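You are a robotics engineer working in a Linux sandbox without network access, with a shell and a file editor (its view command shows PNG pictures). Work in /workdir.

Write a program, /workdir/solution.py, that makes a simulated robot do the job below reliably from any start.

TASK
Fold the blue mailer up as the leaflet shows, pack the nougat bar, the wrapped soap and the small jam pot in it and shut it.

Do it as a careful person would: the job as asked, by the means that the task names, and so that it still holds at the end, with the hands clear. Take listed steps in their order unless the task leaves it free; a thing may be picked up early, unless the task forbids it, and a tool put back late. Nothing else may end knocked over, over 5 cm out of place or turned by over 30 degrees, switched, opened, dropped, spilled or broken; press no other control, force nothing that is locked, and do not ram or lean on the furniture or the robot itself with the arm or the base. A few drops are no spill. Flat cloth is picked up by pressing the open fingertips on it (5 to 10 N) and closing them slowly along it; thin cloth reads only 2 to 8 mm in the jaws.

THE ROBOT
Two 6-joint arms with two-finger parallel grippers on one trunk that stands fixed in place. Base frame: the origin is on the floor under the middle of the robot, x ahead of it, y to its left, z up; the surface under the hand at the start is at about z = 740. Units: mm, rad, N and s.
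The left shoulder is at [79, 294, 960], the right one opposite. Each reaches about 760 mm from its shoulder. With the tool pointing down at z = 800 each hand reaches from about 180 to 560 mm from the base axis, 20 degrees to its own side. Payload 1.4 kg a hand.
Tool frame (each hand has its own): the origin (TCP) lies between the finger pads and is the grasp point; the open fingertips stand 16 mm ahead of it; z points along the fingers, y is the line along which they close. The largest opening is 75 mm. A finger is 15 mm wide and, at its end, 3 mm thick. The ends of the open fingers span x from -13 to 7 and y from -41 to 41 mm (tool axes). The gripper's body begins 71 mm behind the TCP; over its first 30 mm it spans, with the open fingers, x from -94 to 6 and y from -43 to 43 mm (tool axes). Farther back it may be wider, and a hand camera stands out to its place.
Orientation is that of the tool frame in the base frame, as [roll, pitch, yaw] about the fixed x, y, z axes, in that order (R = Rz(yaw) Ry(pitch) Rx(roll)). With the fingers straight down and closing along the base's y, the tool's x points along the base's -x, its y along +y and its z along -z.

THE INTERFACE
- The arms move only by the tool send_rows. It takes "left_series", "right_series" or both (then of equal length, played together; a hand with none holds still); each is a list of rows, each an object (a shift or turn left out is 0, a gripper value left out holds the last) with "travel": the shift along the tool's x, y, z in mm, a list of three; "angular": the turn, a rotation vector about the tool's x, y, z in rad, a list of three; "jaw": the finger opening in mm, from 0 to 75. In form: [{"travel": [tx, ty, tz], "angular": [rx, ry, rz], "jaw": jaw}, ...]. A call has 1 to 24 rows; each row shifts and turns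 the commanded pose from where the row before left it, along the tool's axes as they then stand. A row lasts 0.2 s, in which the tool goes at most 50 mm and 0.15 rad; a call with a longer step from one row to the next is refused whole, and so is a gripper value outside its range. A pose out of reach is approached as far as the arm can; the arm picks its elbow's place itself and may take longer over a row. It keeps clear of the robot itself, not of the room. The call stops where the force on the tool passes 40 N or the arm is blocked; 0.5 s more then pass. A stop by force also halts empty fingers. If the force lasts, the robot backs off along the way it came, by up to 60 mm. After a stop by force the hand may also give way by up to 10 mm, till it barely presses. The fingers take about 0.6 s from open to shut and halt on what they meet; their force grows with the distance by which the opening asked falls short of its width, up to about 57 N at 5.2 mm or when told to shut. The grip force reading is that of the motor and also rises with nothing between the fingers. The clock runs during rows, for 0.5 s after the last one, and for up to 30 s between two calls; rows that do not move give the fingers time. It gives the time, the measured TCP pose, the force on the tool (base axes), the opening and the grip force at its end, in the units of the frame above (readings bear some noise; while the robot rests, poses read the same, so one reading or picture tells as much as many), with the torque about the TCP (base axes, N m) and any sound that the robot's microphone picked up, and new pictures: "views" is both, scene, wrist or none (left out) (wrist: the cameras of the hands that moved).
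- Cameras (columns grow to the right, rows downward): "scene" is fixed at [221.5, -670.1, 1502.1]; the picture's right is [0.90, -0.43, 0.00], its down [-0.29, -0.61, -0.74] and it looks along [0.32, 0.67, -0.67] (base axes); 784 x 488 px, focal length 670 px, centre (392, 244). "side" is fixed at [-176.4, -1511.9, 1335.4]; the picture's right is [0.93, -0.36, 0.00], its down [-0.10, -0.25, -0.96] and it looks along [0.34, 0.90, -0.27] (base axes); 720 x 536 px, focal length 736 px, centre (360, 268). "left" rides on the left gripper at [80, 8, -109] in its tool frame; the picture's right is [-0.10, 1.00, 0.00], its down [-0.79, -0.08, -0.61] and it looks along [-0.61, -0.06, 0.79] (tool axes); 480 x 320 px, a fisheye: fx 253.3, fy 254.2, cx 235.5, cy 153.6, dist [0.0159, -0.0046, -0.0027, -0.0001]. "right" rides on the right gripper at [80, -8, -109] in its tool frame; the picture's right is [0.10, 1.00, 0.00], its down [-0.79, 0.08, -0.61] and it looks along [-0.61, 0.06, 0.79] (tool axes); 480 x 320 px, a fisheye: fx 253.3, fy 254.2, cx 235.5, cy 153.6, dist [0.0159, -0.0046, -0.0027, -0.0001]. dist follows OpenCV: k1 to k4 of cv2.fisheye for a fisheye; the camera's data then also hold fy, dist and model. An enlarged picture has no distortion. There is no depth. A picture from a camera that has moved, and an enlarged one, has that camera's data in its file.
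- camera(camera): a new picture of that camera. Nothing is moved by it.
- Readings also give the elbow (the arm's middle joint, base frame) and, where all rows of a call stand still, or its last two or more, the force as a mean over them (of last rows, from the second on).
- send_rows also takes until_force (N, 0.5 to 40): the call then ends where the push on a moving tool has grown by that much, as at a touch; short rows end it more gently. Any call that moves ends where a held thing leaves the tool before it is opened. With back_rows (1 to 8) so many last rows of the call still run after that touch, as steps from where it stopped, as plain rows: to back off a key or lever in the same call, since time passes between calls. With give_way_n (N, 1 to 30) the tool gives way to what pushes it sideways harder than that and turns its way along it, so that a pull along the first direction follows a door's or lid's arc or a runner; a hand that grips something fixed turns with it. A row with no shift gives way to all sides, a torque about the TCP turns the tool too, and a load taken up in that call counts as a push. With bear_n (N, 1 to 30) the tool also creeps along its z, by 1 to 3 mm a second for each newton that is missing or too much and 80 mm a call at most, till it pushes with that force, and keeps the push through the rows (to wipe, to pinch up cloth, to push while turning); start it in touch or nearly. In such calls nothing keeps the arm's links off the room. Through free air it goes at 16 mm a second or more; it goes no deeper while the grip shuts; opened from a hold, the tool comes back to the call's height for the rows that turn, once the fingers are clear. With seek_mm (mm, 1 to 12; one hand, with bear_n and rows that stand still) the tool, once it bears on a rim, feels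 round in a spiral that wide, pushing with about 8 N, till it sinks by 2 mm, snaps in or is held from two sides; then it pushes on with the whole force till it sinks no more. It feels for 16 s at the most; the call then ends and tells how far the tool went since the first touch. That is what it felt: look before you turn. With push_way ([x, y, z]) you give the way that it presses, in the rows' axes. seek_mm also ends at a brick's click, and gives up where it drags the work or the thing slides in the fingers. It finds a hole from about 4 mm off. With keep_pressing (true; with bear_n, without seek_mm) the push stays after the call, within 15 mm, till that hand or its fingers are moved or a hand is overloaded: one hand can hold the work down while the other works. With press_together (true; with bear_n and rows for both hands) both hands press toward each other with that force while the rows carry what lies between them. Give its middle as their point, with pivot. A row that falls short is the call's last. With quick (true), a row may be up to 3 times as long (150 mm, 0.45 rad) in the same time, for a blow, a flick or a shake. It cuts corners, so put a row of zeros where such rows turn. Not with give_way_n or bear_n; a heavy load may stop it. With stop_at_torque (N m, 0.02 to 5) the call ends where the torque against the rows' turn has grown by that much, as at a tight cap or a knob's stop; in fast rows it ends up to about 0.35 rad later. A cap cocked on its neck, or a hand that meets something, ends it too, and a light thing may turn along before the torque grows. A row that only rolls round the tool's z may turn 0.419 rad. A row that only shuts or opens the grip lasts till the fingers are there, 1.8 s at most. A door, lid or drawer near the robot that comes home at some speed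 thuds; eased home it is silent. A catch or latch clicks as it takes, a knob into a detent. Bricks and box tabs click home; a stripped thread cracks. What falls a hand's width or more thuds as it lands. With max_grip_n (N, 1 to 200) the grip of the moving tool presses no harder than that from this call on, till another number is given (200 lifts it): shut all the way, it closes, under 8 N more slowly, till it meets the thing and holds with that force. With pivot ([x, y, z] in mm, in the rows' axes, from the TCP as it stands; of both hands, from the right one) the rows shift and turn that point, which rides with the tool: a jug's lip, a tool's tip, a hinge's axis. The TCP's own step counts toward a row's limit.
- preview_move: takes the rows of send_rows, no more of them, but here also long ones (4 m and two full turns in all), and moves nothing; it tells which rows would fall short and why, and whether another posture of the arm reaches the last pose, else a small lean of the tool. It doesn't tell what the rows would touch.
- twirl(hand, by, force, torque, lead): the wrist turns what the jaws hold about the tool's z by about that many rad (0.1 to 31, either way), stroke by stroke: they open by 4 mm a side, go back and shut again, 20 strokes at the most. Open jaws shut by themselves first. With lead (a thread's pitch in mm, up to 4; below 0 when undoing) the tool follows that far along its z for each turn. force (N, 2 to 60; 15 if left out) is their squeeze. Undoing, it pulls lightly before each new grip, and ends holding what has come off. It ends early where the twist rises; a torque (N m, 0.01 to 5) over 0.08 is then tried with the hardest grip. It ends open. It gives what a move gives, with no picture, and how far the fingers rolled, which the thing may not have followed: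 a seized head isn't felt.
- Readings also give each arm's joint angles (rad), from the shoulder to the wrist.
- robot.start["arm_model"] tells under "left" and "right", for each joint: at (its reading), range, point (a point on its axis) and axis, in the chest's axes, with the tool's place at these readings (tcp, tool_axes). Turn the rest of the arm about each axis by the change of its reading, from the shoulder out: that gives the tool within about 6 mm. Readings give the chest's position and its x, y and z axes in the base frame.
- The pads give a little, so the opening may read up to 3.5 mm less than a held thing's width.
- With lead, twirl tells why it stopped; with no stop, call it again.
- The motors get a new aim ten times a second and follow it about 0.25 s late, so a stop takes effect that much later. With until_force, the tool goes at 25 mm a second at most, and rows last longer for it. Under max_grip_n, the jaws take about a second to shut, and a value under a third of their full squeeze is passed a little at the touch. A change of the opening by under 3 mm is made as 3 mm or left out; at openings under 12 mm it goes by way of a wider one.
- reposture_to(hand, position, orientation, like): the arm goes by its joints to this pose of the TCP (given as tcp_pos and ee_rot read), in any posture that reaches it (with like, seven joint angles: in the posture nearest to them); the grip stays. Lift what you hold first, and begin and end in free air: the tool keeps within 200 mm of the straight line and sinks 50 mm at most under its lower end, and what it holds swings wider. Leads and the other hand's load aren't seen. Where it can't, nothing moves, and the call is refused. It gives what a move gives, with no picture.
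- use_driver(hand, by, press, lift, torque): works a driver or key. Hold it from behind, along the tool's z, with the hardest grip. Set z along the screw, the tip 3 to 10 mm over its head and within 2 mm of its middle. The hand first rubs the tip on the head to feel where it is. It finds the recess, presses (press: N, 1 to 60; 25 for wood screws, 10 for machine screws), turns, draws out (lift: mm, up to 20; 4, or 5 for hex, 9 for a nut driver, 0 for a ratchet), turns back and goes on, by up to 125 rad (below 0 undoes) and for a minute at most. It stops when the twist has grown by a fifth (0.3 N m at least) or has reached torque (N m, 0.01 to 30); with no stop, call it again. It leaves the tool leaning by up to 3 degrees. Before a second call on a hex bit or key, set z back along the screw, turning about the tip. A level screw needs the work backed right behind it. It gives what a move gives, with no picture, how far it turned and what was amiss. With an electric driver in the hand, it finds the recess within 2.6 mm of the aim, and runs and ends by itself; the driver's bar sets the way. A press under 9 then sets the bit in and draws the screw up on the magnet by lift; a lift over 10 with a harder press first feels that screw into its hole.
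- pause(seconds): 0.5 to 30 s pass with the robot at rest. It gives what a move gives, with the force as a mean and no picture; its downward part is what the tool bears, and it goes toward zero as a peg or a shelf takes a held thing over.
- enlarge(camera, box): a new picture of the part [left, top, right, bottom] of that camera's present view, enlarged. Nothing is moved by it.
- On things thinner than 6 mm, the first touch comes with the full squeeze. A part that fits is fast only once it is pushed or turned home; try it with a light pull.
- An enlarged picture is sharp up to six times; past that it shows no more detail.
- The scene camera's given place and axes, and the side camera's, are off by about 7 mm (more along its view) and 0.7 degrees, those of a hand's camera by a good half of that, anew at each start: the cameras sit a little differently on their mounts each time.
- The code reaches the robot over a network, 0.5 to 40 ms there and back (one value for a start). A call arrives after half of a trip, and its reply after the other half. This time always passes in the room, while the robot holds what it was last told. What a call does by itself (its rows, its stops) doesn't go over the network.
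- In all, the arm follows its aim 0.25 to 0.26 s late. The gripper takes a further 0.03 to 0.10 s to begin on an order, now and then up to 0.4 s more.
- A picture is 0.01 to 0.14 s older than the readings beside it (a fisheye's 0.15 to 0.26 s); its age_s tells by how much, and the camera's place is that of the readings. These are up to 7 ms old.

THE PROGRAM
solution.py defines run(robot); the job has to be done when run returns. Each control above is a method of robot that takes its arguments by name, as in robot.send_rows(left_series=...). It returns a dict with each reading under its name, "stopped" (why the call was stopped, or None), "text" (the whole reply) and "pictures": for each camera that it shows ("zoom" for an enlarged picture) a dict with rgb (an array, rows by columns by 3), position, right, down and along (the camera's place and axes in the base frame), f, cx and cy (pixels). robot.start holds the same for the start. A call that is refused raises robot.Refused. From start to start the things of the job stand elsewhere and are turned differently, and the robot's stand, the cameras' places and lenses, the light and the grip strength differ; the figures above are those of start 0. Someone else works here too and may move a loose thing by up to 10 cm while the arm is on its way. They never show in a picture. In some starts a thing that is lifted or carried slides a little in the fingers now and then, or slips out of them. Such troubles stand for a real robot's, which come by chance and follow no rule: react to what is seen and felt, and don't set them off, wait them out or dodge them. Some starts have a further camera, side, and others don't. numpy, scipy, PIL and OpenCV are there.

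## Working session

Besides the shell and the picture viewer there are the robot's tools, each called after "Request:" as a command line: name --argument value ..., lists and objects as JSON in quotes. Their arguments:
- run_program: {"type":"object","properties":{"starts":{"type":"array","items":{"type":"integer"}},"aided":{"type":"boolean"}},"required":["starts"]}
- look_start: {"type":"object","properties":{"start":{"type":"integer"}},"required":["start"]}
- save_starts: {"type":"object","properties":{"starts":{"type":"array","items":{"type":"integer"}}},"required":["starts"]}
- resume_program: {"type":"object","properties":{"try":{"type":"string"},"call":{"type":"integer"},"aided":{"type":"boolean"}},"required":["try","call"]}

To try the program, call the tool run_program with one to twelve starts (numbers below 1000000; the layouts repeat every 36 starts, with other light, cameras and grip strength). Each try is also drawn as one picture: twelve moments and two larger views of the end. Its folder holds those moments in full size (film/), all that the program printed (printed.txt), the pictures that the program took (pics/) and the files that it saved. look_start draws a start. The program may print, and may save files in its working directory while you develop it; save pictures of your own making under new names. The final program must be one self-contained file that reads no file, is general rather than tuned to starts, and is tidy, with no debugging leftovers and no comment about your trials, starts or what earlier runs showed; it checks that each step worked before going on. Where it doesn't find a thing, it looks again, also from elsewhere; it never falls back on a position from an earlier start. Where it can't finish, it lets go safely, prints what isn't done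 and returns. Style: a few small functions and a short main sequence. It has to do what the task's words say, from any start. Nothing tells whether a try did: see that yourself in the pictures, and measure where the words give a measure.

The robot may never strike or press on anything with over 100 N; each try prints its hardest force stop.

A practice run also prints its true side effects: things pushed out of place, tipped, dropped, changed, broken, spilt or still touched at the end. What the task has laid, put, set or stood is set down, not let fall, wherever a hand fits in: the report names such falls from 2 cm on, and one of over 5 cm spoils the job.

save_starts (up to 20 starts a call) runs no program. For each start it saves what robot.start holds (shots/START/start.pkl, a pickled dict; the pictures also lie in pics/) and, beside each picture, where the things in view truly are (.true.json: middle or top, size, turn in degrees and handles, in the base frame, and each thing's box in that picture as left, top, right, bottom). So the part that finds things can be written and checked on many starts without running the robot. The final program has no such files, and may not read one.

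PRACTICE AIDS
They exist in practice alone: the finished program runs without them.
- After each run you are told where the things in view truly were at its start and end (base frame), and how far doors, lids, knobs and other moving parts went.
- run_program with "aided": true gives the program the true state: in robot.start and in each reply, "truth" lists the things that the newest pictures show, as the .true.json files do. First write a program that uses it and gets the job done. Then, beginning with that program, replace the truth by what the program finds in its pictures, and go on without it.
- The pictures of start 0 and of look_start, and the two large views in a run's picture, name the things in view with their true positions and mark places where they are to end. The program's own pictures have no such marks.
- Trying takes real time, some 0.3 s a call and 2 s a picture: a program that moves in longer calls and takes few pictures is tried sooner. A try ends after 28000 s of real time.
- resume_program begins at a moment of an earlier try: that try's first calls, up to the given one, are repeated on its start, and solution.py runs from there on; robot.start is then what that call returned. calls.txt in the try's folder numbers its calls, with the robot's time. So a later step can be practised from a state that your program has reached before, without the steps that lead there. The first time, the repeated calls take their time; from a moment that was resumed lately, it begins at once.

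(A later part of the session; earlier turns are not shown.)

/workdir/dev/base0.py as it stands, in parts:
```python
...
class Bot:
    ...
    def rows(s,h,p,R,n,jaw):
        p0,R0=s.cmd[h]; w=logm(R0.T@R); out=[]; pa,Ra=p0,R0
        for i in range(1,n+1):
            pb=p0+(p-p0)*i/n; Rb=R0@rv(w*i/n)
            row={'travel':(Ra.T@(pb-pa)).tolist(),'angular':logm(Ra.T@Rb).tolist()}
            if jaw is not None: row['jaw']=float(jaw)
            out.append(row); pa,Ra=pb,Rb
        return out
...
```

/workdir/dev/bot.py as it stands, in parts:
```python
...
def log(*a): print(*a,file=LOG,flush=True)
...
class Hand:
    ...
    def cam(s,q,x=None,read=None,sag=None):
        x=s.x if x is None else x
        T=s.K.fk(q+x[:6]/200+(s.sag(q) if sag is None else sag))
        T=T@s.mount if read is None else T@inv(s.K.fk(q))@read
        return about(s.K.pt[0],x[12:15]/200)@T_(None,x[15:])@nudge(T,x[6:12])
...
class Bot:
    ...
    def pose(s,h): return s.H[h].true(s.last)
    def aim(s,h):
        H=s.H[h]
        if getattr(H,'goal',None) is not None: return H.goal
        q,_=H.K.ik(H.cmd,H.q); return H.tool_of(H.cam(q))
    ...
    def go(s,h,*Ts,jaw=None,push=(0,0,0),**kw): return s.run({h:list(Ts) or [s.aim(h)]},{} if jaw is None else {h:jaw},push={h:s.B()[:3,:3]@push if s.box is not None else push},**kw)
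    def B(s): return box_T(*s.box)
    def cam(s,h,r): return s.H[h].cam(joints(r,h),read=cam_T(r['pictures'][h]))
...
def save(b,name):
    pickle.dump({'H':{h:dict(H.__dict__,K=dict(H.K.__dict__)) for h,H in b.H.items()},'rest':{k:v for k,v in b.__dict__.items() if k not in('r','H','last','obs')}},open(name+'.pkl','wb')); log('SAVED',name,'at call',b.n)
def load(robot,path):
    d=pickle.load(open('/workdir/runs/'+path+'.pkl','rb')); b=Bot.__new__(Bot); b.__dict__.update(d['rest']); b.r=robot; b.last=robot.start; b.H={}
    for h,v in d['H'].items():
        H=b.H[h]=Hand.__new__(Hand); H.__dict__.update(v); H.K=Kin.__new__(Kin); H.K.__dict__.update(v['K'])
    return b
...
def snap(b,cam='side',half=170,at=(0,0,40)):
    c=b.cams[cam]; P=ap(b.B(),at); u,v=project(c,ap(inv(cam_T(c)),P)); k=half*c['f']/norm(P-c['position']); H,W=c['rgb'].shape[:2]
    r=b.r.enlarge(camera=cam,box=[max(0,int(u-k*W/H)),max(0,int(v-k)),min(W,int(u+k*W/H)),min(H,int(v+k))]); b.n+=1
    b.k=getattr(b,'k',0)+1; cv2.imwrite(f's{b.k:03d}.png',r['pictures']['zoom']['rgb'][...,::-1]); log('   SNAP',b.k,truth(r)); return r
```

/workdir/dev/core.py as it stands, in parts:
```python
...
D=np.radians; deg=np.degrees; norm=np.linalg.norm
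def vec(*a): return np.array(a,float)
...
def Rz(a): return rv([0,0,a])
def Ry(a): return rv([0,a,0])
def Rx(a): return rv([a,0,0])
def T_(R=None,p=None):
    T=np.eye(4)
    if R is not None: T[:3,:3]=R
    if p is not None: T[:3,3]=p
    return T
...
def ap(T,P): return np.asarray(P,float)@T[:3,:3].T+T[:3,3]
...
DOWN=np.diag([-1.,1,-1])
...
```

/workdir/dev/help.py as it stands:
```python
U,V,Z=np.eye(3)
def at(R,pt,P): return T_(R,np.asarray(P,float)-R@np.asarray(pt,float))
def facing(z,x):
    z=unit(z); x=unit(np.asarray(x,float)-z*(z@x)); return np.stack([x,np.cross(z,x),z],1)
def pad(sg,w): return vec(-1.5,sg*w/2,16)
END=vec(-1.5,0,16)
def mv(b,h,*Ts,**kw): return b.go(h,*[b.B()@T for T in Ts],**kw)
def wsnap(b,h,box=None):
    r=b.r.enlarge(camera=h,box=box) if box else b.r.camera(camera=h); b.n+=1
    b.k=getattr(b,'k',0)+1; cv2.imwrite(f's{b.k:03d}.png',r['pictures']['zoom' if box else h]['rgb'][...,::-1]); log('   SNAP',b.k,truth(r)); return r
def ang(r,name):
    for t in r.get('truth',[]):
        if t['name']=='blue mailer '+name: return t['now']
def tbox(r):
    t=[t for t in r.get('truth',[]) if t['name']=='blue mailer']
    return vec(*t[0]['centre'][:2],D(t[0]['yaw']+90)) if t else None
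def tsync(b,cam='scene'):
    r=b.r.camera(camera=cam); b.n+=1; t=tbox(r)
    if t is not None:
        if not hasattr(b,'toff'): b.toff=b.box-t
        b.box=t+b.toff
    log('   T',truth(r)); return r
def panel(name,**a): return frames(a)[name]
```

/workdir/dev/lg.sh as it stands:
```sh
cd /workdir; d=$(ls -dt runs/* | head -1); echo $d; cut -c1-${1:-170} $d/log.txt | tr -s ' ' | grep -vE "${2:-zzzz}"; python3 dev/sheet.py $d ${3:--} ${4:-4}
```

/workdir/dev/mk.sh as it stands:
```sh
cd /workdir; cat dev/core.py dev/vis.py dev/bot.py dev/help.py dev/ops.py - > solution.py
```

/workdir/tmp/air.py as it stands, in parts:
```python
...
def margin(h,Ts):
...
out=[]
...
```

```bash
cd /workdir; python3 - <<'E'
s=open('tmp/air.py').read()
s=s[:s.index('out=[]')]+'''out=[]
for x,y,z,yaw,rho in itertools.product((300,340),(-140,-80,-20),(920,970),(0,20,40),(20,35)):
    lam=28; W=T_(Rz(D(yaw))@Rx(D(rho)),[x,y,z])
    def base(beta): return W@T_(Ry(-D(beta)))@T_(None,[56.5,0,0])
    A=[base(0)@panel('front',front=90-lam)@at(Rz(D(g))@facing(U,-V),END,(-86,-45,0)) for g in(0,25)]
    G=at(facing(-V,-U),END,(88,105,0))
    P1=[base(b)@G for b in range(-25,81,35)]+[base(b)@G for b in range(45,-11,-28)]+[base(-15)@panel('back',back=a)@G for a in range(0,161,32)]
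    a=[round(margin('right',[t])[0],2) for t in A]; l=margin('left',P1); out.append((min(a[0],l[0]),x,y,z,yaw,rho,a,round(l[0],2),l[1],l[2]))
for o in sorted(out,key=lambda o:-o[0])[:12]: print(*o[1:])
'''
open('tmp/air.py','w').write(s)
E
python3 tmp/air.py | sed 's/np.float64//g'
```

```text
340 -80 970 20 35 [(0.55), (0.44)] 0.6 [ 0.2 -0.1  1.1  0.4  0.8 -1.4] [0.7 0.3 2.1 0.9 1.2 1.2]
300 -20 970 20 35 [(0.49), (0.26)] 0.5 [-0.  -0.4  1.4  0.5  0.7 -1.5] [0.7 0.1 2.2 0.9 1.1 1. ]
340 -20 970 20 35 [(0.6), (0.4)] 0.46 [-0.  -0.2  1.2  0.5  0.7 -1.6] [0.6 0.3 2.1 0.9 1.1 1. ]
340 -140 970 20 35 [(0.54), (-0.34)] 0.45 [ 0.3 -0.   0.8  0.2  0.9 -1.3] [0.9 0.5 2.  0.9 1.3 1.4]
300 -140 970 20 35 [(0.44), (-15.01)] 0.58 [ 0.4 -0.1  1.   0.2  0.9 -1.2] [0.9 0.3 2.1 0.9 1.3 1.4]
300 -80 970 20 35 [(0.44), (0.33)] 0.55 [ 0.2 -0.3  1.3  0.3  0.8 -1.3] [0.8 0.2 2.2 0.9 1.3 1.2]
340 -20 920 20 35 [(0.43), (0.26)] 0.43 [-0.  -0.2  1.5  0.3  0.7 -1.6] [0.6 0.3 2.3 0.7 1.1 1. ]
300 -140 970 0 20 [(0.47), (0.28)] 0.4 [ 0.3  0.1  1.3 -0.   0.5 -1.5] [0.7 0.6 2.1 0.5 0.8 1.2]
340 -140 970 0 20 [(0.54), (0.36)] 0.39 [ 0.3  0.2  1.   0.   0.5 -1.5] [0.6 0.7 2.  0.6 0.7 1.2]
340 -140 920 20 35 [(0.38), (-0.34)] 0.6 [ 0.3  0.   1.2  0.   0.9 -1.3] [0.9 0.4 2.1 0.7 1.3 1.4]
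340 -80 920 20 35 [(0.38), (0.32)] 0.49 [ 0.2 -0.1  1.4  0.2  0.8 -1.4] [0.7 0.3 2.2 0.7 1.2 1.2]
340 -140 970 20 20 [(0.6), (0.19)] 0.35 [ 0.3 -0.1  1.6 -0.5  0.7 -1.2] [0.8 0.3 2.4 0.3 1.2 1.6]
```

```bash
cd /workdir; cat > dev/ops.py <<'E'
def toggle(b,h,v,amax):
    R=lambda a:Ry(D(a))@facing(-Z,-V); p=vec(-47,v,TH/2); P=-25*Z
    mv(b,h,at(R(-2),pad(-1,72),p+28*Z),at(R(-2),pad(-1,72),p+4*Z),jaw=72)
    mv(b,h,at(R(-2),pad(-1,72),p),step=2,push=P)
    w=mv(b,h,*[at(R(-2),pad(-1,72),p+U*k) for k in(.2,.4,.6)],jaw=0,max_grip_n=10,push=P)[h+'_grip_width']; p=p-U*(72-w)/2
    mv(b,h,*[at(R(a),pad(-1,w),p) for a in np.linspace(0,amax,8)[1:]],push=P)
    b.go(h,jaw=75,push=P,max_grip_n=200); mv(b,h,at(R(5),pad(-1,w),p+40*Z))
def wall_grip(r,v,gam=0): return at(Rz(D(gam))@facing(U,-V),END,(-56.5-r,v,0))
def fork(b,h,v,rest,lean=20):
    R=Ry(-D(lean))@facing(-Z,-V); edge=lambda a:ap(panel('front',front=a),[-117.7,v,-TH/2])
    d=(edge(rest)[2]+TH/2-2)/np.cos(D(lean)); pose=lambda a,w:at(R,pad(1,w)-d*Z,edge(a)); w=lambda a:d*np.tan(D(90-lean-a))+TH
    w0=w(rest)+8
    mv(b,h,T_(None,[-7,0,30])@pose(rest,w0),T_(None,[-7,0,1])@pose(rest,w0),jaw=w0); mv(b,h,pose(rest,w0-4),step=4)
    mv(b,h,*[pose(a,w(a)) for a in np.linspace(rest,rest+3,5)],jaw=0,max_grip_n=12,push=-5*Z)
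    mv(b,h,*[pose(a,w(a)) for a in np.linspace(rest+3,rest+13,5)[1:]],push=-5*Z)
    mv(b,h,*[pose(a,w(a)) for a in np.linspace(rest+13,90-lean,9)[1:]],jaw=0,max_grip_n=200,push=-6*Z)
    mv(b,h,panel('front',front=88)@wall_grip(63-d,v),push=-4*Z)
    mv(b,h,*[panel('front',front=88)@wall_grip(r,v) for r in np.linspace(62-d,24,7)],jaw=9)
    mv(b,h,panel('front',front=88)@wall_grip(24.2,v),jaw=0)
E
sh dev/mk.sh <<'E'
def run(robot):
    b=load(robot,'008_start1/cal')
    for H in b.H.values(): H.shift[2]+=2.4
    tsync(b); h='right'; v=-25
    for i in range(2): toggle(b,h,v,32); r=tsync(b)
    fork(b,h,v,ang(r,'front wall'),14); snap(b); tsync(b); save(b,'pinch')
    A=lambda a:panel('front',front=a)@wall_grip(24,v)
    W=T_(Rz(D(20))@Rx(D(35)),[300,-80,980])@T_(None,[56.5,0,0])
    b.go('left',T_(DOWN,[280,330,1000]))
    b.go(h,T_(None,[0,0,60])@b.B()@A(85),T_(None,[0,0,220])@b.B()@A(62),W@A(62),step=25,turn=.1); b.W=W
    b.go(h); tsync(b,'side'); save(b,'air'); snap(b,half=300,at=(0,0,200))
E
```

```text
(no output)
```

Request:
resume_program --try "008_start1" --call 34 --aided true

```text
start 1: the program ran to its end; ended at 102 s after 30 calls; force stops 0; side effects: gift mailer front is still touched; picture: runs/026_start1/film.png
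truly, at the start (base frame, mm): blue mailer middle [357.0, -116.0, 741.0], turned -90.0 degrees; nougat bar middle [606.0, 113.0, 748.0], turned 103.0 degrees; blue mailer inside top [361.0, -116.0, 743.0], turned -90.0 degrees; wrapped soap middle [484.0, 109.0, 750.0], turned -23.0 degrees; small jam pot middle [332.0, 160.0, 755.0], turned -97.0 degrees; blue mailer front wall middle [270.0, -116.0, 741.0], turned to 0.0 degrees (shut 90.0, open 0.0); blue mailer right front ear middle [271.0, -231.0, 741.0], turned to -0.0 degrees (shut 90.0, open 0.0); blue mailer right outer wall middle [356.0, -240.0, 741.0], turned to -0.0 degrees (shut 90.0, open 0.0); blue mailer left front ear middle [272.0, -1.0, 741.0], turned to -0.0 degrees (shut 90.0, open 0.0); blue mailer back wall middle [444.0, -117.0, 741.0], turned to -0.0 degrees (shut 90.0, open 0.0); blue mailer left outer wall middle [358.0, 8.0, 741.0], turned to -0.0 degrees (shut 90.0, open 0.0); blue mailer right wall top middle [356.0, -274.0, 741.0], turned to 0.0 degrees (shut 90.0, open 0.0); blue mailer right back ear middle [442.0, -232.0, 741.0], turned to 0.0 degrees (shut 90.0, open 0.0); blue mailer left wall top middle [358.0, 42.0, 741.0], turned to 0.0 degrees (shut 90.0, open 0.0); blue mailer right inner wall middle [356.0, -307.0, 741.0], turned to 0.0 degrees (shut 90.0, open 0.0); blue mailer left back ear middle [443.0, -2.0, 741.0], turned to 0.0 degrees (shut 90.0, open 0.0)
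truly, at the end (base frame, mm): blue mailer middle [335.0, -44.0, 947.0], turned -71.0 degrees; nougat bar middle [606.0, 113.0, 748.0], turned 103.0 degrees; blue mailer inside top [339.0, -42.0, 946.0], turned -71.0 degrees; wrapped soap middle [484.0, 109.0, 750.0], turned -23.0 degrees; small jam pot middle [332.0, 160.0, 755.0], turned -97.0 degrees; blue mailer front wall middle [289.0, -96.0, 994.0], turned to 29.5 degrees (shut 90.0, open 0.0); blue mailer right front ear middle [321.0, -183.0, 926.0], turned to 0.0 degrees (shut 90.0, open 0.0); blue mailer right outer wall middle [369.0, -138.0, 874.0], turned to 0.1 degrees (shut 90.0, open 0.0); blue mailer left front ear middle [259.0, -8.0, 1061.0], turned to 0.0 degrees (shut 90.0, open 0.0); blue mailer right wall top middle [378.0, -164.0, 854.0], turned to -0.0 degrees (shut 90.0, open 0.0); blue mailer left outer wall middle [302.0, 51.0, 1020.0], turned to 0.1 degrees (shut 90.0, open 0.0); blue mailer back wall middle [394.0, 7.0, 908.0], turned to -0.0 degrees (shut 90.0, open 0.0); blue mailer right inner wall middle [387.0, -190.0, 835.0], turned to -0.0 degrees (shut 90.0, open 0.0); blue mailer right back ear middle [424.0, -81.0, 841.0], turned to 0.2 degrees (shut 90.0, open 0.0); blue mailer left wall top middle [293.0, 77.0, 1040.0], turned to -0.0 degrees (shut 90.0, open 0.0); blue mailer left inner wall middle [284.0, 102.0, 1059.0], turned to -0.0 degrees (shut 90.0, open 0.0)
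truly, parts that move: blue mailer front wall turns from 90 (shut) to 0 (open) degrees: 0 at the start, 0 to 85.3 on the way, 29.5 at the end; blue mailer right front ear turns from 90 (shut) to 0 (open) degrees: -0 at the start, -0 to -0 on the way, 0 at the end; blue mailer right outer wall turns from 90 (shut) to 0 (open) degrees: -0 at the start, -0 to 0.2 on the way, 0.1 at the end; blue mailer left front ear turns from 90 (shut) to 0 (open) degrees: -0 at the start, -0 to -0 on the way, 0 at the end; blue mailer back wall turns from 90 (shut) to 0 (open) degrees: -0 at the start, -0 to 0.8 on the way, -0 at the end; blue mailer left outer wall turns from 90 (shut) to 0 (open) degrees: -0 at the start, -0 to 0.1 on the way, 0.1 at the end; blue mailer right wall top turns from 90 (shut) to 0 (open) degrees: 0 at the start, 0 to 0 on the way, -0 at the end; blue mailer right back ear turns from 90 (shut) to 0 (open) degrees: 0 at the start, 0 to 0.2 on the way, 0.2 at the end
```

```bash
cd /workdir; cat dev/sheet.py; sh dev/lg.sh 150 zzz - 2
```

```text
import sys,glob,cv2,numpy as np
d=sys.argv[1]; d=d if '/' in d else sorted(glob.glob(f'runs/{d}*'))[0]
fs=sorted(glob.glob(d+'/s[0-9]*.png'))
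if len(sys.argv)>2 and sys.argv[2]!='-': k=[int(a) for a in sys.argv[2].split(',')]; fs=[f for f in fs if int(f[-7:-4]) in k]
nc=int(sys.argv[3]) if len(sys.argv)>3 else 4; w=1440//nc; h=w*3//4; ims=[]
for f in fs:
    im=cv2.imread(f); s=min(w/im.shape[1],h/im.shape[0]); im=cv2.resize(im,None,fx=s,fy=s,interpolation=cv2.INTER_AREA)
    t=np.zeros((h,w,3),'u1'); t[:im.shape[0],:im.shape[1]]=(255*(im[:h,:w]/255.)**.75); cv2.putText(t,str(int(f[-7:-4])),(4,20),0,.7,(0,255,255),2); ims.append(t)
while len(ims)%nc: ims.append(ims[0]*0)
cv2.imwrite('tmp/a.png',np.vstack([np.hstack(ims[i:i+nc]) for i in range(0,len(ims),nc)]))
runs/026_start1
 T blue m[357.0, -116.0, 741.0] yaw-90.0 tilt0
36 r 55.8 to [-83. -26.5 5.2] err [-0.8 -0.7 0. ] F [-0.5 -1.3 1.1] w 72.0 | blue m[357.0, -116.0, 741.0] yaw-90.0 tilt0
37 r 56.8 to [-83. -26.5 1.2] err [-4. -0.7 -3.5] F [-6.1 0.9 28.3] w 71.5 | blue m[357.0, -116.0, 741.0] yaw-90.0 tilt0
38 r 62.7 to [-82.4 -26.5 1.2] err [-3.3 -1. -2.9] F [-5.2 3.5 28.5] w 67.9 | blue m[357.0, -116.0, 741.0] yaw-90.0 tilt0
39 r 64.7 to [-77.8 -26.5 20.5] err [ 0.7 0.3 -3.2] F [-1.5 2.1 27.5] w 61.9 | fw=36 blue m[358.0, -116.0, 741.0] yaw-90.0 tilt0
40 r 65.6 to [-77.8 -26.5 20.5] err [-2.9 0.3 -0.3] F [-0.4 3.2 30. ] w 73.4 | fw=12 blue m[358.0, -116.0, 741.0] yaw-90.0 tilt0
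41 r 66.9 to [-82.9 -26.5 45.5] err [-0.1 0.1 -1.2] F [ 3.5 2. -1.9] w 74.9 | fw=12 blue m[359.0, -116.0, 742.0] yaw-90.0 tilt0
 T fw=12 blue m[359.0, -116.0, 742.0] yaw-90.0 tilt0
43 r 67.9 to [-83. -26.5 5.2] err [0. 0.8 0.2] F [0.1 0. 3.5] w 72.0 | fw=12 blue m[359.0, -116.0, 742.0] yaw-90.0 tilt0
44 r 68.9 to [-83. -26.5 1.2] err [-4.2 -0.5 -3.4] F [-4.8 2.6 29.2] w 71.5 | fw=12 blue m[359.0, -116.0, 741.0] yaw-90.0 tilt0
45 r 74.8 to [-82.4 -26.5 1.2] err [-2.2 -0.3 -3.8] F [-5.5 2.7 28. ] w 66.7 | fw=12 blue m[359.0, -116.0, 741.0] yaw-90.0 tilt0
46 r 76.8 to [-77.9 -26.5 20.2] err [ 3. 0.4 -3. ] F [ 0.9 2.5 28.5] w 62.9 | fw=51 blue m[359.0, -116.0, 741.0] yaw-90.0 tilt0
47 r 77.7 to [-77.9 -26.5 20.2] err [-0.9 0.4 -0.3] F [ 0.3 3.4 31. ] w 73.4 | fw=20 blue m[359.0, -116.0, 741.0] yaw-90.0 tilt0
48 r 79.0 to [-82.9 -26.5 45.4] err [-0.5 -0.1 -0.9] F [ 1.7 -0.5 0.3] w 74.9 | fw=20 blue m[360.0, -116.0, 742.0] yaw-90.0 tilt0
 T fw=20 blue m[360.0, -116.0, 742.0] yaw-90.0 tilt0
50 r 80.4 to [-97.1 -26.5 7.8] err [ 0.4 -0.3 -0.4] F [-0.3 -0.1 2.6] w 39.8 | fw=20 blue m[360.0, -116.0, 742.0] yaw-90.0 tilt0
51 r 81.4 to [-92. -26.5 6.3] err [-1.4 -0.8 -1.1] F [-1.9 -0.4 0.7] w 39.8 | fw=20 blue m[360.0, -116.0, 742.0] yaw-90.0 tilt0
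52 r 82.9 to [-94.3 -26.5 8.5] err [-0.3 -0.4 -2. ] F [-1.2 -0.1 3.9] w 31.4 | fw=21 blue m[360.0, -116.0, 742.0] yaw-90.0 tilt0
53 r 84.3 to [-93.2 -26.5 17. ] err [-1.2 0.2 -2.6] F [-1.1 0.3 -1.2] w 23.5 | fw=30 blue m[360.0, -117.0, 742.0] yaw-91.0 tilt0
54 r 86.4 to [-66.4 -26.5 41.1] err [-0.7 -1.6 -2.7] F [-1.9 -0.2 2.1] w 2.9 | fw=74 blue m[362.0, -118.0, 742.0] yaw-91.0 tilt0
55 r 87.4 to [-58. -26.5 44.1] err [ 0.4 -1.4 -2.7] F [-4. -2.6 1.7] w 2.9 | fw=85 bw=1 blue m[363.0, -118.0, 742.0] yaw-91.0 tilt1
56 r 89.8 to [-57.3 -26.5 25.2] err [ 3.6 -2.5 5.1] F [-2.5 2.1 14.1] w 9.4 | fw=71 blue m[378.0, -118.0, 742.0] yaw-91.0 tilt0
57 r 95.4 to [-57.3 -26.5 25.4] err [10.4 -2.4 5.8] F [ 0.9 1. 15.9] w 2.6 | fw=84 blue m[376.0, -117.0, 741.0] yaw-91.0 tilt0
 SNAP 1 fw=84 blue m[376.0, -117.0, 741.0] yaw-91.0 tilt0
 T fw=84 blue m[376.0, -117.0, 741.0] yaw-91.0 tilt0
SAVED pinch at call 59
60 l 96.6 to [-109. 443.3 244. ] err [ 0.2 0.9 -1.3] F [ 1.7 -0.8 -1.7] w 74.9 | fw=84 blue m[376.0, -117.0, 741.0] yaw-91.0 tilt0
61 r 100.8 to [-77.2 -1.8 242.2] err [-2.5 -2.5 -3. ] F [-1.4 1.3 -1.4] w 2.4 | fw=30 blue m[335.0, -43.0, 947.0] yaw-71.0 tilt48
62 r 101.5 to [-77.2 -1.8 242.2] err [-2.2 -2.7 -3.2] F [-0.4 0.7 0.4] w 2.4 | fw=30 blue m[335.0, -44.0, 947.0] yaw-71.0 tilt48
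 T fw=30 blue m[335.0, -44.0, 947.0] yaw-71.0 tilt48
SAVED air at call 63
 SNAP 2 fw=30 blue m[335.0, -44.0, 947.0] yaw-71.0 tilt48
```

```bash
cd /workdir; sed -i 's/w=1440\/\/nc/w=min(1440\/\/nc,440)/' dev/sheet.py; cat >> dev/help.py <<'E'
def tcentre(r,name='blue mailer'):
    return next((vec(*t['centre']) for t in r.get('truth',[]) if t['name']==name),None)
def keep(b,name):
    """dev: both wrist pictures with poses and truth, for offline work"""
    out={}
    for h in b.H:
        r=wsnap(b,h); r={**b.last,**r}; out[h]=(r['pictures'][h],b.cam(h,r),b.pose(h),r.get('truth'))
    pickle.dump(out,open(name+'.pics.pkl','wb'))
E
sh dev/mk.sh <<'E'
def run(robot):
    b=load(robot,'026_start1/air'); r=tsync(b,'side'); phi=ang(r,'front wall')
    W=b.W; hinge=W@T_(None,[-56.5,0,0]); base=lambda be:hinge@T_(Ry(-D(be)))@T_(None,[56.5,0,0])
    d=tcentre(r)+[*b.toff[:2],0]-base(phi-62)[:3,3]; log('d',d,W[:3,:3].T@d); hinge=T_(None,d)@hinge
    G=lambda v:at(facing(-V,-U),END,(88,v,0)); h='left'; b0=phi-62
    b.go(h,base(b0)@G(200),jaw=70); keep(b,'air'); b.go(h,base(b0)@G(100),step=25); b.go(h,base(b0)@G(98),base(b0)@G(100),jaw=0,step=1)
    S=lambda:snap(b,half=230,at=(0,60,230)); S(); b.hinge=hinge; b.b0=b0; save(b,'both')
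    b.go(h,*[base(be)@G(100) for be in np.linspace(b0,30,9)[1:]]); 
    b.go(h,*[base(be)@G(100) for be in np.linspace(30,85,9)[1:]]); S()
    b.go(h,*[base(be)@G(100) for be in np.linspace(85,0,12)[1:]]); 
    for a0,a1 in((0,90),(90,125),(125,160),(160,85)):
        b.go(h,*[base(0)@panel('back',back=a)@G(100) for a in np.linspace(a0,a1,abs(a1-a0)//7+1)[1:]]); S()
    b.go(h,jaw=60); b.go(h,base(0)@panel('back',back=85)@G(190)); S(); save(b,'walls')
E
```

```text
(no output)
```

Request:
resume_program --try "026_start1" --call 63 --aided true

```text
start 1: the program ran to its end; ended at 135 s after 22 calls; force stops 0; side effects: gift mailer front is still touched; picture: runs/027_start1/film.png
truly, at the start (base frame, mm): blue mailer middle [357.0, -116.0, 741.0], turned -90.0 degrees; nougat bar middle [606.0, 113.0, 748.0], turned 103.0 degrees; blue mailer inside top [361.0, -116.0, 743.0], turned -90.0 degrees; wrapped soap middle [484.0, 109.0, 750.0], turned -23.0 degrees; small jam pot middle [332.0, 160.0, 755.0], turned -97.0 degrees; blue mailer front wall middle [270.0, -116.0, 741.0], turned to 0.0 degrees (shut 90.0, open 0.0); blue mailer right front ear middle [271.0, -231.0, 741.0], turned to -0.0 degrees (shut 90.0, open 0.0); blue mailer right outer wall middle [356.0, -240.0, 741.0], turned to -0.0 degrees (shut 90.0, open 0.0); blue mailer left front ear middle [272.0, -1.0, 741.0], turned to -0.0 degrees (shut 90.0, open 0.0); blue mailer back wall middle [444.0, -117.0, 741.0], turned to -0.0 degrees (shut 90.0, open 0.0); blue mailer left outer wall middle [358.0, 8.0, 741.0], turned to -0.0 degrees (shut 90.0, open 0.0); blue mailer right wall top middle [356.0, -274.0, 741.0], turned to 0.0 degrees (shut 90.0,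 open 0.0); blue mailer right back ear middle [442.0, -232.0, 741.0], turned to 0.0 degrees (shut 90.0, open 0.0); blue mailer left wall top middle [358.0, 42.0, 741.0], turned to 0.0 degrees (shut 90.0, open 0.0); blue mailer right inner wall middle [356.0, -307.0, 741.0], turned to 0.0 degrees (shut 90.0, open 0.0); blue mailer left back ear middle [443.0, -2.0, 741.0], turned to 0.0 degrees (shut 90.0, open 0.0)
truly, at the end (base frame, mm): blue mailer middle [345.0, -50.0, 955.0], turned -72.0 degrees; nougat bar middle [606.0, 113.0, 748.0], turned 103.0 degrees; blue mailer inside top [349.0, -49.0, 955.0], turned -72.0 degrees; wrapped soap middle [484.0, 109.0, 750.0], turned -23.0 degrees; small jam pot middle [332.0, 160.0, 755.0], turned -97.0 degrees; blue mailer front wall middle [289.0, -94.0, 992.0], turned to 45.6 degrees (shut 90.0, open 0.0); blue mailer left inner wall middle [294.0, 104.0, 1056.0], turned to -0.0 degrees (shut 90.0, open 0.0); blue mailer right front ear middle [319.0, -185.0, 929.0], turned to -1.4 degrees (shut 90.0, open 0.0); blue mailer left wall top middle [303.0, 77.0, 1039.0], turned to -0.3 degrees (shut 90.0, open 0.0); blue mailer left back ear middle [385.0, 62.0, 1020.0], turned to 1.4 degrees (shut 90.0, open 0.0); blue mailer left outer wall middle [312.0, 49.0, 1022.0], turned to -2.0 degrees (shut 90.0, open 0.0); blue mailer left lid wing middle [461.0, 45.0, 1062.0], turned to 0.0 degrees (shut 90.0, open 0.0); blue mailer right outer wall middle [377.0, -148.0, 886.0], turned to -1.4 degrees (shut 90.0, open 0.0); blue mailer left front ear middle [259.0, -2.0, 1054.0], turned to -1.4 degrees (shut 90.0, open 0.0); blue mailer back wall middle [417.0, -29.0, 958.0], turned to 65.0 degrees (shut 90.0, open 0.0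); blue mailer right wall top middle [385.0, -175.0, 867.0], turned to -0.0 degrees (shut 90.0, open 0.0)
truly, parts that move: blue mailer front wall turns from 90 (shut) to 0 (open) degrees: 0 at the start, 0 to 138.6 on the way, 45.6 at the end; blue mailer right front ear turns from 90 (shut) to 0 (open) degrees: -0 at the start, -3.2 to -0 on the way, -1.4 at the end; blue mailer right outer wall turns from 90 (shut) to 0 (open) degrees: -0 at the start, -1.4 to 0.2 on the way, -1.4 at the end; blue mailer left front ear turns from 90 (shut) to 0 (open) degrees: -0 at the start, -3.1 to -0 on the way, -1.4 at the end; blue mailer back wall turns from 90 (shut) to 0 (open) degrees: -0 at the start, -0 to 138.9 on the way, 65 at the end; blue mailer left outer wall turns from 90 (shut) to 0 (open) degrees: -0 at the start, -2.1 to 0.1 on the way, -2 at the end; blue mailer right wall top turns from 90 (shut) to 0 (open) degrees: 0 at the start, 0 to 0 on the way, -0 at the end; blue mailer right back ear turns from 90 (shut) to 0 (open) degrees: 0 at the start, 0 to 0.2 on the way, 0.2 at the end
```

```bash
cd /workdir; sh dev/lg.sh 190 zzz - 3
```

```text
runs/027_start1
 T fw=30 blue m[335.0, -44.0, 947.0] yaw-71.0 tilt48
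d [-1.6 4.5 -8.1] [ 0. -0.7 -9.4]
65 l 104.6 to [ 68.3 192.2 283.6] err [ 1.1 0.5 -1.6] F [2.8 1.2 1.6] w 70.1 | fw=30 blue m[335.0, -44.0, 947.0] yaw-71.0 tilt48
 SNAP 2 fw=30 blue m[335.0, -44.0, 947.0] yaw-71.0 tilt48
 SNAP 3 fw=30 blue m[335.0, -44.0, 947.0] yaw-71.0 tilt48
68 l 106.2 to [ 70.3 110.3 226.3] err [-0.1 -0.7 0.4] F [-2.9 1.6 0. ] w 70.1 | fw=30 l=1 blue m[335.0, -44.0, 947.0] yaw-71.0 tilt48
69 l 108.2 to [ 70.3 110.3 226.3] err [ 0.7 -1.2 -0.6] F [ 2.1 -0.5 0. ] w 2.2 | lbe=-1 fw=30 bw=1 blue m[335.0, -44.0, 947.0] yaw-71.0 tilt47
 SNAP 4 lbe=-1 fw=30 bw=1 blue m[335.0, -44.0, 947.0] yaw-71.0 tilt47
SAVED both at call 70
71 l 112.0 to [ 75.6 25.3 347.8] err [ 1.6 1.1 -2.8] F [-3.4 3.3 -4.6] w 2.2 | fw=90 bw=2 blue m[349.0, -73.0, 994.0] yaw-69.0 tilt44
72 l 114.2 to [-34.8 -18.1 405.9] err [10.4 -0. -1.4] F [3.7 0.7 0.6] w 2.2 | lbe=2 fw=139 rfe=-3 low=-1 row=-1 bw=8 lfe=-3 blue m[319.0, -103.0, 1017.0] yaw-68.0 tilt80
 SNAP 5 lbe=2 fw=139 rfe=-3 low=-1 row=-1 bw=8 lfe=-3 blue m[319.0, -103.0, 1017.0] yaw-68.0 tilt80
74 l 119.3 to [ 93.7 66.8 289.2] err [-0.2 -0.6 -0.8] F [ 2.8 -1.7 -2.1] w 2.2 | lbe=-1 fw=62 rfe=-1 low=-1 bw=1 row=-1 lfe=-1 blue m[349.0, -57.0, 971.0] yaw-70.0 tilt36
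75 l 124.8 to [ 64.2 48.9 313.8] err [-1. -1.6 1.2] F [ 4.9 -5.2 3.9] w 2.2 | lbe=-1 fw=65 low=-1 rfe=-1 bw=87 lfe=-1 row=-1 blue m[349.0, -58.0, 972.0] yaw-69.0 tilt34
 SNAP 6 lbe=-1 fw=65 low=-1 rfe=-1 bw=87 lfe=-1 row=-1 blue m[349.0, -58.0, 972.0] yaw-69.0 tilt34
77 l 126.4 to [ 46.9 51.6 309.4] err [-0.1 -2.1 0.3] F [ 3.6 -4.4 3.1] w 2.2 | fw=65 low=-1 rfe=-1 lfe=-1 bw=123 blue m[349.0, -59.0, 971.0] yaw-70.0 tilt34
 SNAP 7 fw=65 low=-1 rfe=-1 lfe=-1 bw=123 blue m[349.0, -59.0, 971.0] yaw-70.0 tilt34
79 l 128.0 to [ 35.7 59.5 297.6] err [ -2.1 -10.3 12.6] F [ 1.7 -2.9 6.1] w 2.4 | lbe=-4 fw=82 low=-2 l=-26 rfe=-1 lfe=-1 bw=139 blue m[351.0, -68.0, 981.0] yaw-70.0 tilt32
 SNAP 8 lbe=-4 fw=82 low=-2 l=-26 rfe=-1 lfe=-1 bw=139 blue m[351.0, -68.0, 981.0] yaw-70.0 tilt32
81 l 132.8 to [ 66.8 49. 313.7] err [ 1.8 -1.1 0.1] F [-1.4 2.2 -2. ] w 2.2 | lbe=1 fw=66 low=-2 rfe=-1 bw=83 lfe=-1 row=-1 l=-9 blue m[350.0, -57.0, 972.0] yaw-71.0 tilt33
 SNAP 9 lbe=1 fw=66 low=-2 rfe=-1 bw=83 lfe=-1 row=-1 l=-9 blue m[350.0, -57.0, 972.0] yaw-71.0 tilt33
83 l 134.0 to [ 66.8 49. 313.7] err [ 0.5 0.3 -1.6] F [ 1. -1.6 2.6] w 59.8 | fw=46 lbe=1 low=-2 rfe=-1 lfe=-1 bw=65 row=-1 l=-9 blue m[344.0, -49.0, 955.0] yaw-72.0 tilt37
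84 l 135.2 to [ 65. 122.7 365.3] err [ 1.4 -0.6 -3. ] F [-1.1 0.3 -2.3] w 59.8 | fw=46 rfe=-1 lbe=1 low=-2 row=-1 lfe=-1 bw=65 blue m[345.0, -50.0, 955.0] yaw-72.0 tilt38
 SNAP 10 fw=46 rfe=-1 lbe=1 low=-2 row=-1 lfe=-1 bw=65 blue m[345.0, -50.0, 955.0] yaw-72.0 tilt38
SAVED walls at call 85
```

View /workdir/tmp/a.png

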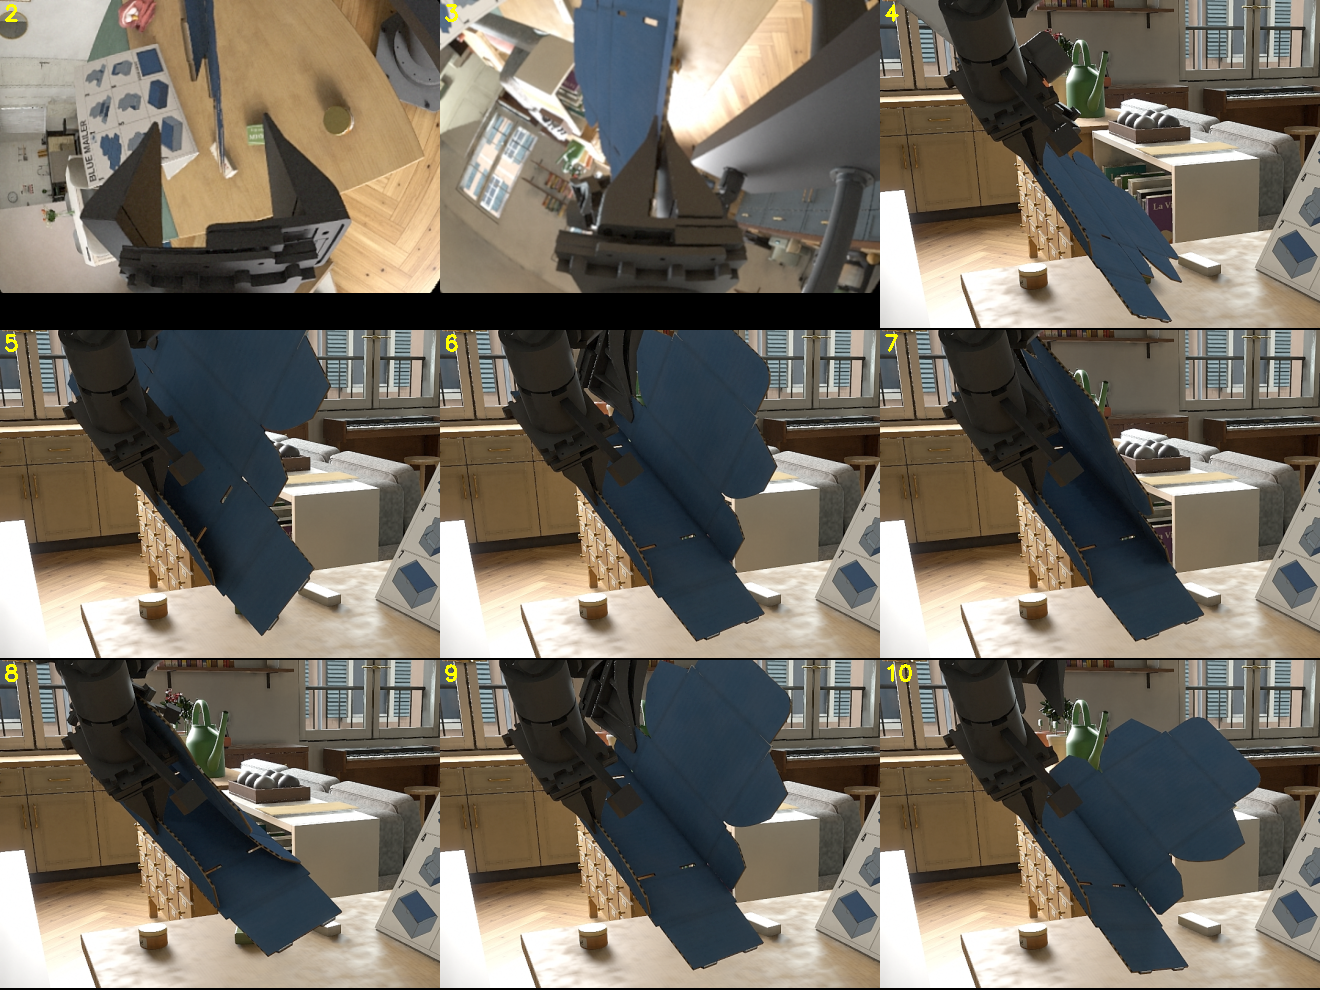

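```bash
cd /workdir
sh dev/mk.sh <<'E'
def run(robot):
    b=load(robot,'027_start1/walls'); tsync(b,'side'); h='right'; v=-25; W=b.W
    b.go('left',T_(DOWN,[280,330,1000]))
    A=lambda a:panel('front',front=a)@wall_grip(24,v)
    for a in(62,90,120,90,62,40,62): b.go(h,W@A(a),W@A(a),W@A(a),turn=.08); log('a',a)
    b.box=vec(425,-180,D(-10))
    b.go(h,T_(None,[0,0,150])@b.B()@A(62),T_(None,[0,0,40])@b.B()@A(70),T_(None,[0,0,6])@b.B()@A(80),step=20); b.go(h,jaw=40); b.go(h,T_(None,[0,0,60])@b.aim(h)); tsync(b); snap(b)
E
```

```text
(no output)
```

Request:
resume_program --try "027_start1" --call 85 --aided true

```text
start 1: the program ran to its end; ended at 157 s after 14 calls; force stops 0; side effects: none; picture: runs/028_start1/film.png
truly, at the start (base frame, mm): blue mailer middle [357.0, -116.0, 741.0], turned -90.0 degrees; nougat bar middle [606.0, 113.0, 748.0], turned 103.0 degrees; blue mailer inside top [361.0, -116.0, 743.0], turned -90.0 degrees; wrapped soap middle [484.0, 109.0, 750.0], turned -23.0 degrees; small jam pot middle [332.0, 160.0, 755.0], turned -97.0 degrees; blue mailer front wall middle [270.0, -116.0, 741.0], turned to 0.0 degrees (shut 90.0, open 0.0); blue mailer right front ear middle [271.0, -231.0, 741.0], turned to -0.0 degrees (shut 90.0, open 0.0); blue mailer right outer wall middle [356.0, -240.0, 741.0], turned to -0.0 degrees (shut 90.0, open 0.0); blue mailer left front ear middle [272.0, -1.0, 741.0], turned to -0.0 degrees (shut 90.0, open 0.0); blue mailer back wall middle [444.0, -117.0, 741.0], turned to -0.0 degrees (shut 90.0, open 0.0); blue mailer left outer wall middle [358.0, 8.0, 741.0], turned to -0.0 degrees (shut 90.0, open 0.0); blue mailer right wall top middle [356.0, -274.0,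 741.0], turned to 0.0 degrees (shut 90.0, open 0.0); blue mailer right back ear middle [442.0, -232.0, 741.0], turned to 0.0 degrees (shut 90.0, open 0.0); blue mailer left wall top middle [358.0, 42.0, 741.0], turned to 0.0 degrees (shut 90.0, open 0.0); blue mailer right inner wall middle [356.0, -307.0, 741.0], turned to 0.0 degrees (shut 90.0, open 0.0); blue mailer left back ear middle [443.0, -2.0, 741.0], turned to 0.0 degrees (shut 90.0, open 0.0)
truly, at the end (base frame, mm): blue mailer middle [427.0, -177.0, 741.0], turned -101.0 degrees; nougat bar middle [606.0, 113.0, 748.0], turned 103.0 degrees; blue mailer inside top [431.0, -178.0, 743.0], turned -101.0 degrees; wrapped soap middle [484.0, 109.0, 750.0], turned -23.0 degrees; small jam pot middle [332.0, 160.0, 755.0], turned -97.0 degrees; blue mailer front wall middle [362.0, -164.0, 770.0], turned to 71.8 degrees (shut 90.0, open 0.0); blue mailer right front ear middle [340.0, -277.0, 769.0], turned to -1.3 degrees (shut 90.0, open 0.0); blue mailer right outer wall middle [403.0, -299.0, 742.0], turned to 0.0 degrees (shut 90.0, open 0.0); blue mailer back wall middle [497.0, -190.0, 768.0], turned to 60.6 degrees (shut 90.0, open 0.0); blue mailer left front ear middle [384.0, -52.0, 769.0], turned to -1.4 degrees (shut 90.0, open 0.0); blue mailer right wall top middle [397.0, -332.0, 742.0], turned to 0.0 degrees (shut 90.0, open 0.0); blue mailer right back ear middle [475.0, -303.0, 767.0], turned to -1.3 degrees (shut 90.0, open 0.0); blue mailer lid middle [545.0, -200.0, 838.0], turned to -8.7 degrees (shut 90.0, open 0.0); blue mailer left outer wall middle [450.0, -55.0, 742.0], turned to 0.8 degrees (shut 90.0, open 0.0); blue mailer right lid wing middle [526.0, -302.0, 838.0], turned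 to 0.2 degrees (shut 90.0, open 0.0); blue mailer right inner wall middle [391.0, -365.0, 742.0], turned to 0.0 degrees (shut 90.0, open 0.0)
truly, parts that move: blue mailer front wall turns from 90 (shut) to 0 (open) degrees: 0 at the start, 0 to 138.6 on the way, 71.8 at the end; blue mailer right front ear turns from 90 (shut) to 0 (open) degrees: -0 at the start, -3.2 to -0 on the way, -1.3 at the end; blue mailer right outer wall turns from 90 (shut) to 0 (open) degrees: -0 at the start, -1.4 to 0.1 on the way, 0 at the end; blue mailer left front ear turns from 90 (shut) to 0 (open) degrees: -0 at the start, -3.1 to -0 on the way, -1.4 at the end; blue mailer back wall turns from 90 (shut) to 0 (open) degrees: -0 at the start, -0 to 138.9 on the way, 60.6 at the end; blue mailer left outer wall turns from 90 (shut) to 0 (open) degrees: -0 at the start, -2.1 to 0.8 on the way, 0.8 at the end; blue mailer right wall top turns from 90 (shut) to 0 (open) degrees: 0 at the start, 0 to 0 on the way, 0 at the end; blue mailer right back ear turns from 90 (shut) to 0 (open) degrees: 0 at the start, -1.3 to 0.2 on the way, -1.3 at the end
```

```bash
cd /workdir; sh dev/lg.sh 190 zzz - 3
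```

```text
runs/028_start1
 T fw=46 rfe=-1 lbe=1 low=-2 row=-1 lfe=-1 bw=65 blue m[345.0, -50.0, 955.0] yaw-72.0 tilt38
87 l 138.4 to [ 50.5 381.4 244. ] err [-0.2 0.3 -1.7] F [ 4.5 -0.9 1.5] w 59.8 | fw=46 rfe=-1 row=-1 lfe=-1 bw=65 low=-2 rbe=-1 lbe=1 blue m[345.0, -50.0, 955.0] yaw-72.0 tilt38
88 r 139.6 to [-64.2 -49.8 242.2] err [-3. -0.4 -2.7] F [-0.1 -0.2 -0.3] w 2.6 | fw=46 rfe=-1 row=-1 lfe=-1 bw=65 low=-2 rbe=-1 lbe=1 blue m[345.0, -50.0, 955.0] yaw-72.0 tilt38
a 62
89 r 141.9 to [-52.9 -50.9 244.5] err [-0.7 -2.4 -1.6] F [-3.3 0.9 -2.7] w 2.6 | fw=46 rfe=-1 row=-1 lfe=-1 bw=62 low=-2 rbe=-1 lbe=1 blue m[326.0, -45.0, 935.0] yaw-71.0 tilt54
a 90
 unreachable right [ 320.3 -119.2 996.3] 13.5 [ 0.4 0.3 1.4 1.5 1. -1.6]
 unreachable right [ 322.9 -117.8 995.7] 48.6 [ 0.4 0.4 1.3 1.5 1. -1.7]
 unreachable right [ 325.4 -116.4 995.1] 90.7 [ 0.4 0.5 1.2 1.5 1. -1.7]
 unreachable right [ 327.9 -115. 994.4] 149.4 [ 0.4 0.6 1. 1.5 1. -1.7]
 unreachable right [ 330.5 -113.6 993.8] 316.5 [ 0.4 0.6 0.7 1.5 1. -1.8]
 unreachable right [ 333. -112.2 993.2] 335.9 [ 0.4 0.6 0.7 1.5 1. -1.8]
 unreachable right [ 333. -112.2 993.2] 350.6 [ 0.4 0.7 0.5 1.5 1. -1.8]
 unreachable right [ 333. -112.2 993.2] 342.5 [ 0.4 0.7 0.5 1.5 1. -1.8]
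 TEXT ['right hand out of reach, approached as far as the arm can: row 3 (row 3: joint 4 at its end (1 is at the shoulder); short by 3.0 mm and 0.07 rad)']
90 r 143.3 to [-41. -48.6 241.8] err [-16.5 -3.6 0.8] F [-2.3 -0.7 -1. ] w 2.6 | fw=46 rfe=-1 row=-1 lfe=-1 bw=62 low=-2 rbe=-1 lbe=1 blue m[320.0, -44.0, 930.0] yaw-71.0 tilt59
a 120
91 r 144.7 to [-52.9 -50.9 244.5] err [ 0.2 -0.1 -1.4] F [3.3 0. 0.6] w 2.6 | fw=46 rfe=-1 row=-1 lfe=-1 bw=62 low=-2 rbe=-1 lbe=1 blue m[327.0, -43.0, 937.0] yaw-71.0 tilt54
a 90
92 r 147.1 to [-64.2 -49.8 242.2] err [-1.6 1. -2.2] F [ 2.6 -0.2 0.9] w 2.6 | fw=45 rfe=-1 row=-1 lfe=-1 bw=62 low=-2 rbe=-1 lbe=1 blue m[348.0, -50.0, 956.0] yaw-72.0 tilt38
a 62
93 r 149.0 to [-71.5 -46.8 237.4] err [-1.4 1. -3.7] F [ 0.9 -0.4 1.1] w 2.6 | fw=45 rfe=-1 row=-1 lfe=-1 bw=62 low=-2 rbe=-1 lbe=1 blue m[357.0, -59.0, 973.0] yaw-73.0 tilt34
a 40
94 r 151.0 to [-64.2 -49.8 242.2] err [-1. 0.1 -2.7] F [-2.3 0.5 -3. ] w 2.6 | fw=45 rfe=-1 row=-1 lfe=-1 bw=62 low=-2 rbe=-1 lbe=1 blue m[348.0, -49.0, 955.0] yaw-73.0 tilt38
a 62
95 r 154.6 to [-60.7 -26.5 30.9] err [1.3 3.3 1.9] F [-4.5 -2.3 11.5] w 2.6 | fw=80 rfe=-1 bw=61 lfe=-1 rbe=-1 low=1 l=-9 lbe=1 blue m[427.0, -177.0, 741.0] yaw-101.0 tilt0
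96 r 155.9 to [-60.7 -26.5 30.9] err [1.6 3.5 2.2] F [-0. -0.3 0.9] w 39.6 | fw=72 rfe=-1 bw=61 lfe=-1 rbe=-1 low=1 l=-9 lbe=1 blue m[427.0, -177.0, 741.0] yaw-101.0 tilt0
97 r 157.0 to [-60.7 -26.5 90.9] err [ 0.5 2.8 -1.8] F [-4.1 -2.8 0.8] w 39.6 | fw=72 rfe=-1 bw=61 lfe=-1 rbe=-1 l=-9 low=1 blue m[427.0, -177.0, 741.0] yaw-101.0 tilt0
 T fw=72 rfe=-1 bw=61 lfe=-1 rbe=-1 l=-9 low=1 blue m[427.0, -177.0, 741.0] yaw-101.0 tilt0
 SNAP 11 fw=72 rfe=-1 bw=61 lfe=-1 rbe=-1 l=-9 low=1 blue m[427.0, -177.0, 741.0] yaw-101.0 tilt0
```

```bash
cd /workdir
sh dev/mk.sh <<'E'
def run(robot):
    b=load(robot,'027_start1/both'); r=tsync(b,'side'); hinge=b.hinge; b0=b.b0
    base=lambda be:hinge@T_(Ry(-D(be)))@T_(None,[56.5,0,0]); G=lambda v:at(facing(-V,-U),END,(88,v,0)); h='left'
    S=lambda:snap(b,half=230,at=(0,60,230))
    def front(a0,a1): b.go(h,*[base(be-62)@G(100) for be in np.linspace(a0,a1,abs(a1-a0)//7+2)[1:]])
    def back(a0,a1,f): b.go(h,*[base(f-62)@panel('back',back=a)@G(100) for a in np.linspace(a0,a1,abs(a1-a0)//7+2)[1:]])
    front(30,145); front(145,160); front(160,15)
    back(0,140,15); back(140,160,15); S(); back(160,175,15); back(175,190,15); S(); back(190,90,15)
    b.go(h,*[base(f-62)@panel('back',back=90)@G(100) for f in(30,45,60)])
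    b.go(h,jaw=60); b.go(h,base(0)@panel('back',back=85)@G(190)); save(b,'walls')
    h='right'; v=-25; A=lambda a:panel('front',front=a)@wall_grip(30,v)
    b.go('left',T_(DOWN,[280,330,1000])); b.box=vec(425,-180,D(-25))
    b.go(h,T_(None,[0,0,150])@b.B()@A(62),T_(None,[0,0,40])@b.B()@A(70),T_(None,[0,0,2])@b.B()@A(88),step=20); b.go(h,jaw=40); b.go(h,T_(None,[0,0,60])@b.aim(h)); tsync(b); save(b,'down'); snap(b)
E
```

```text
(no output)
```

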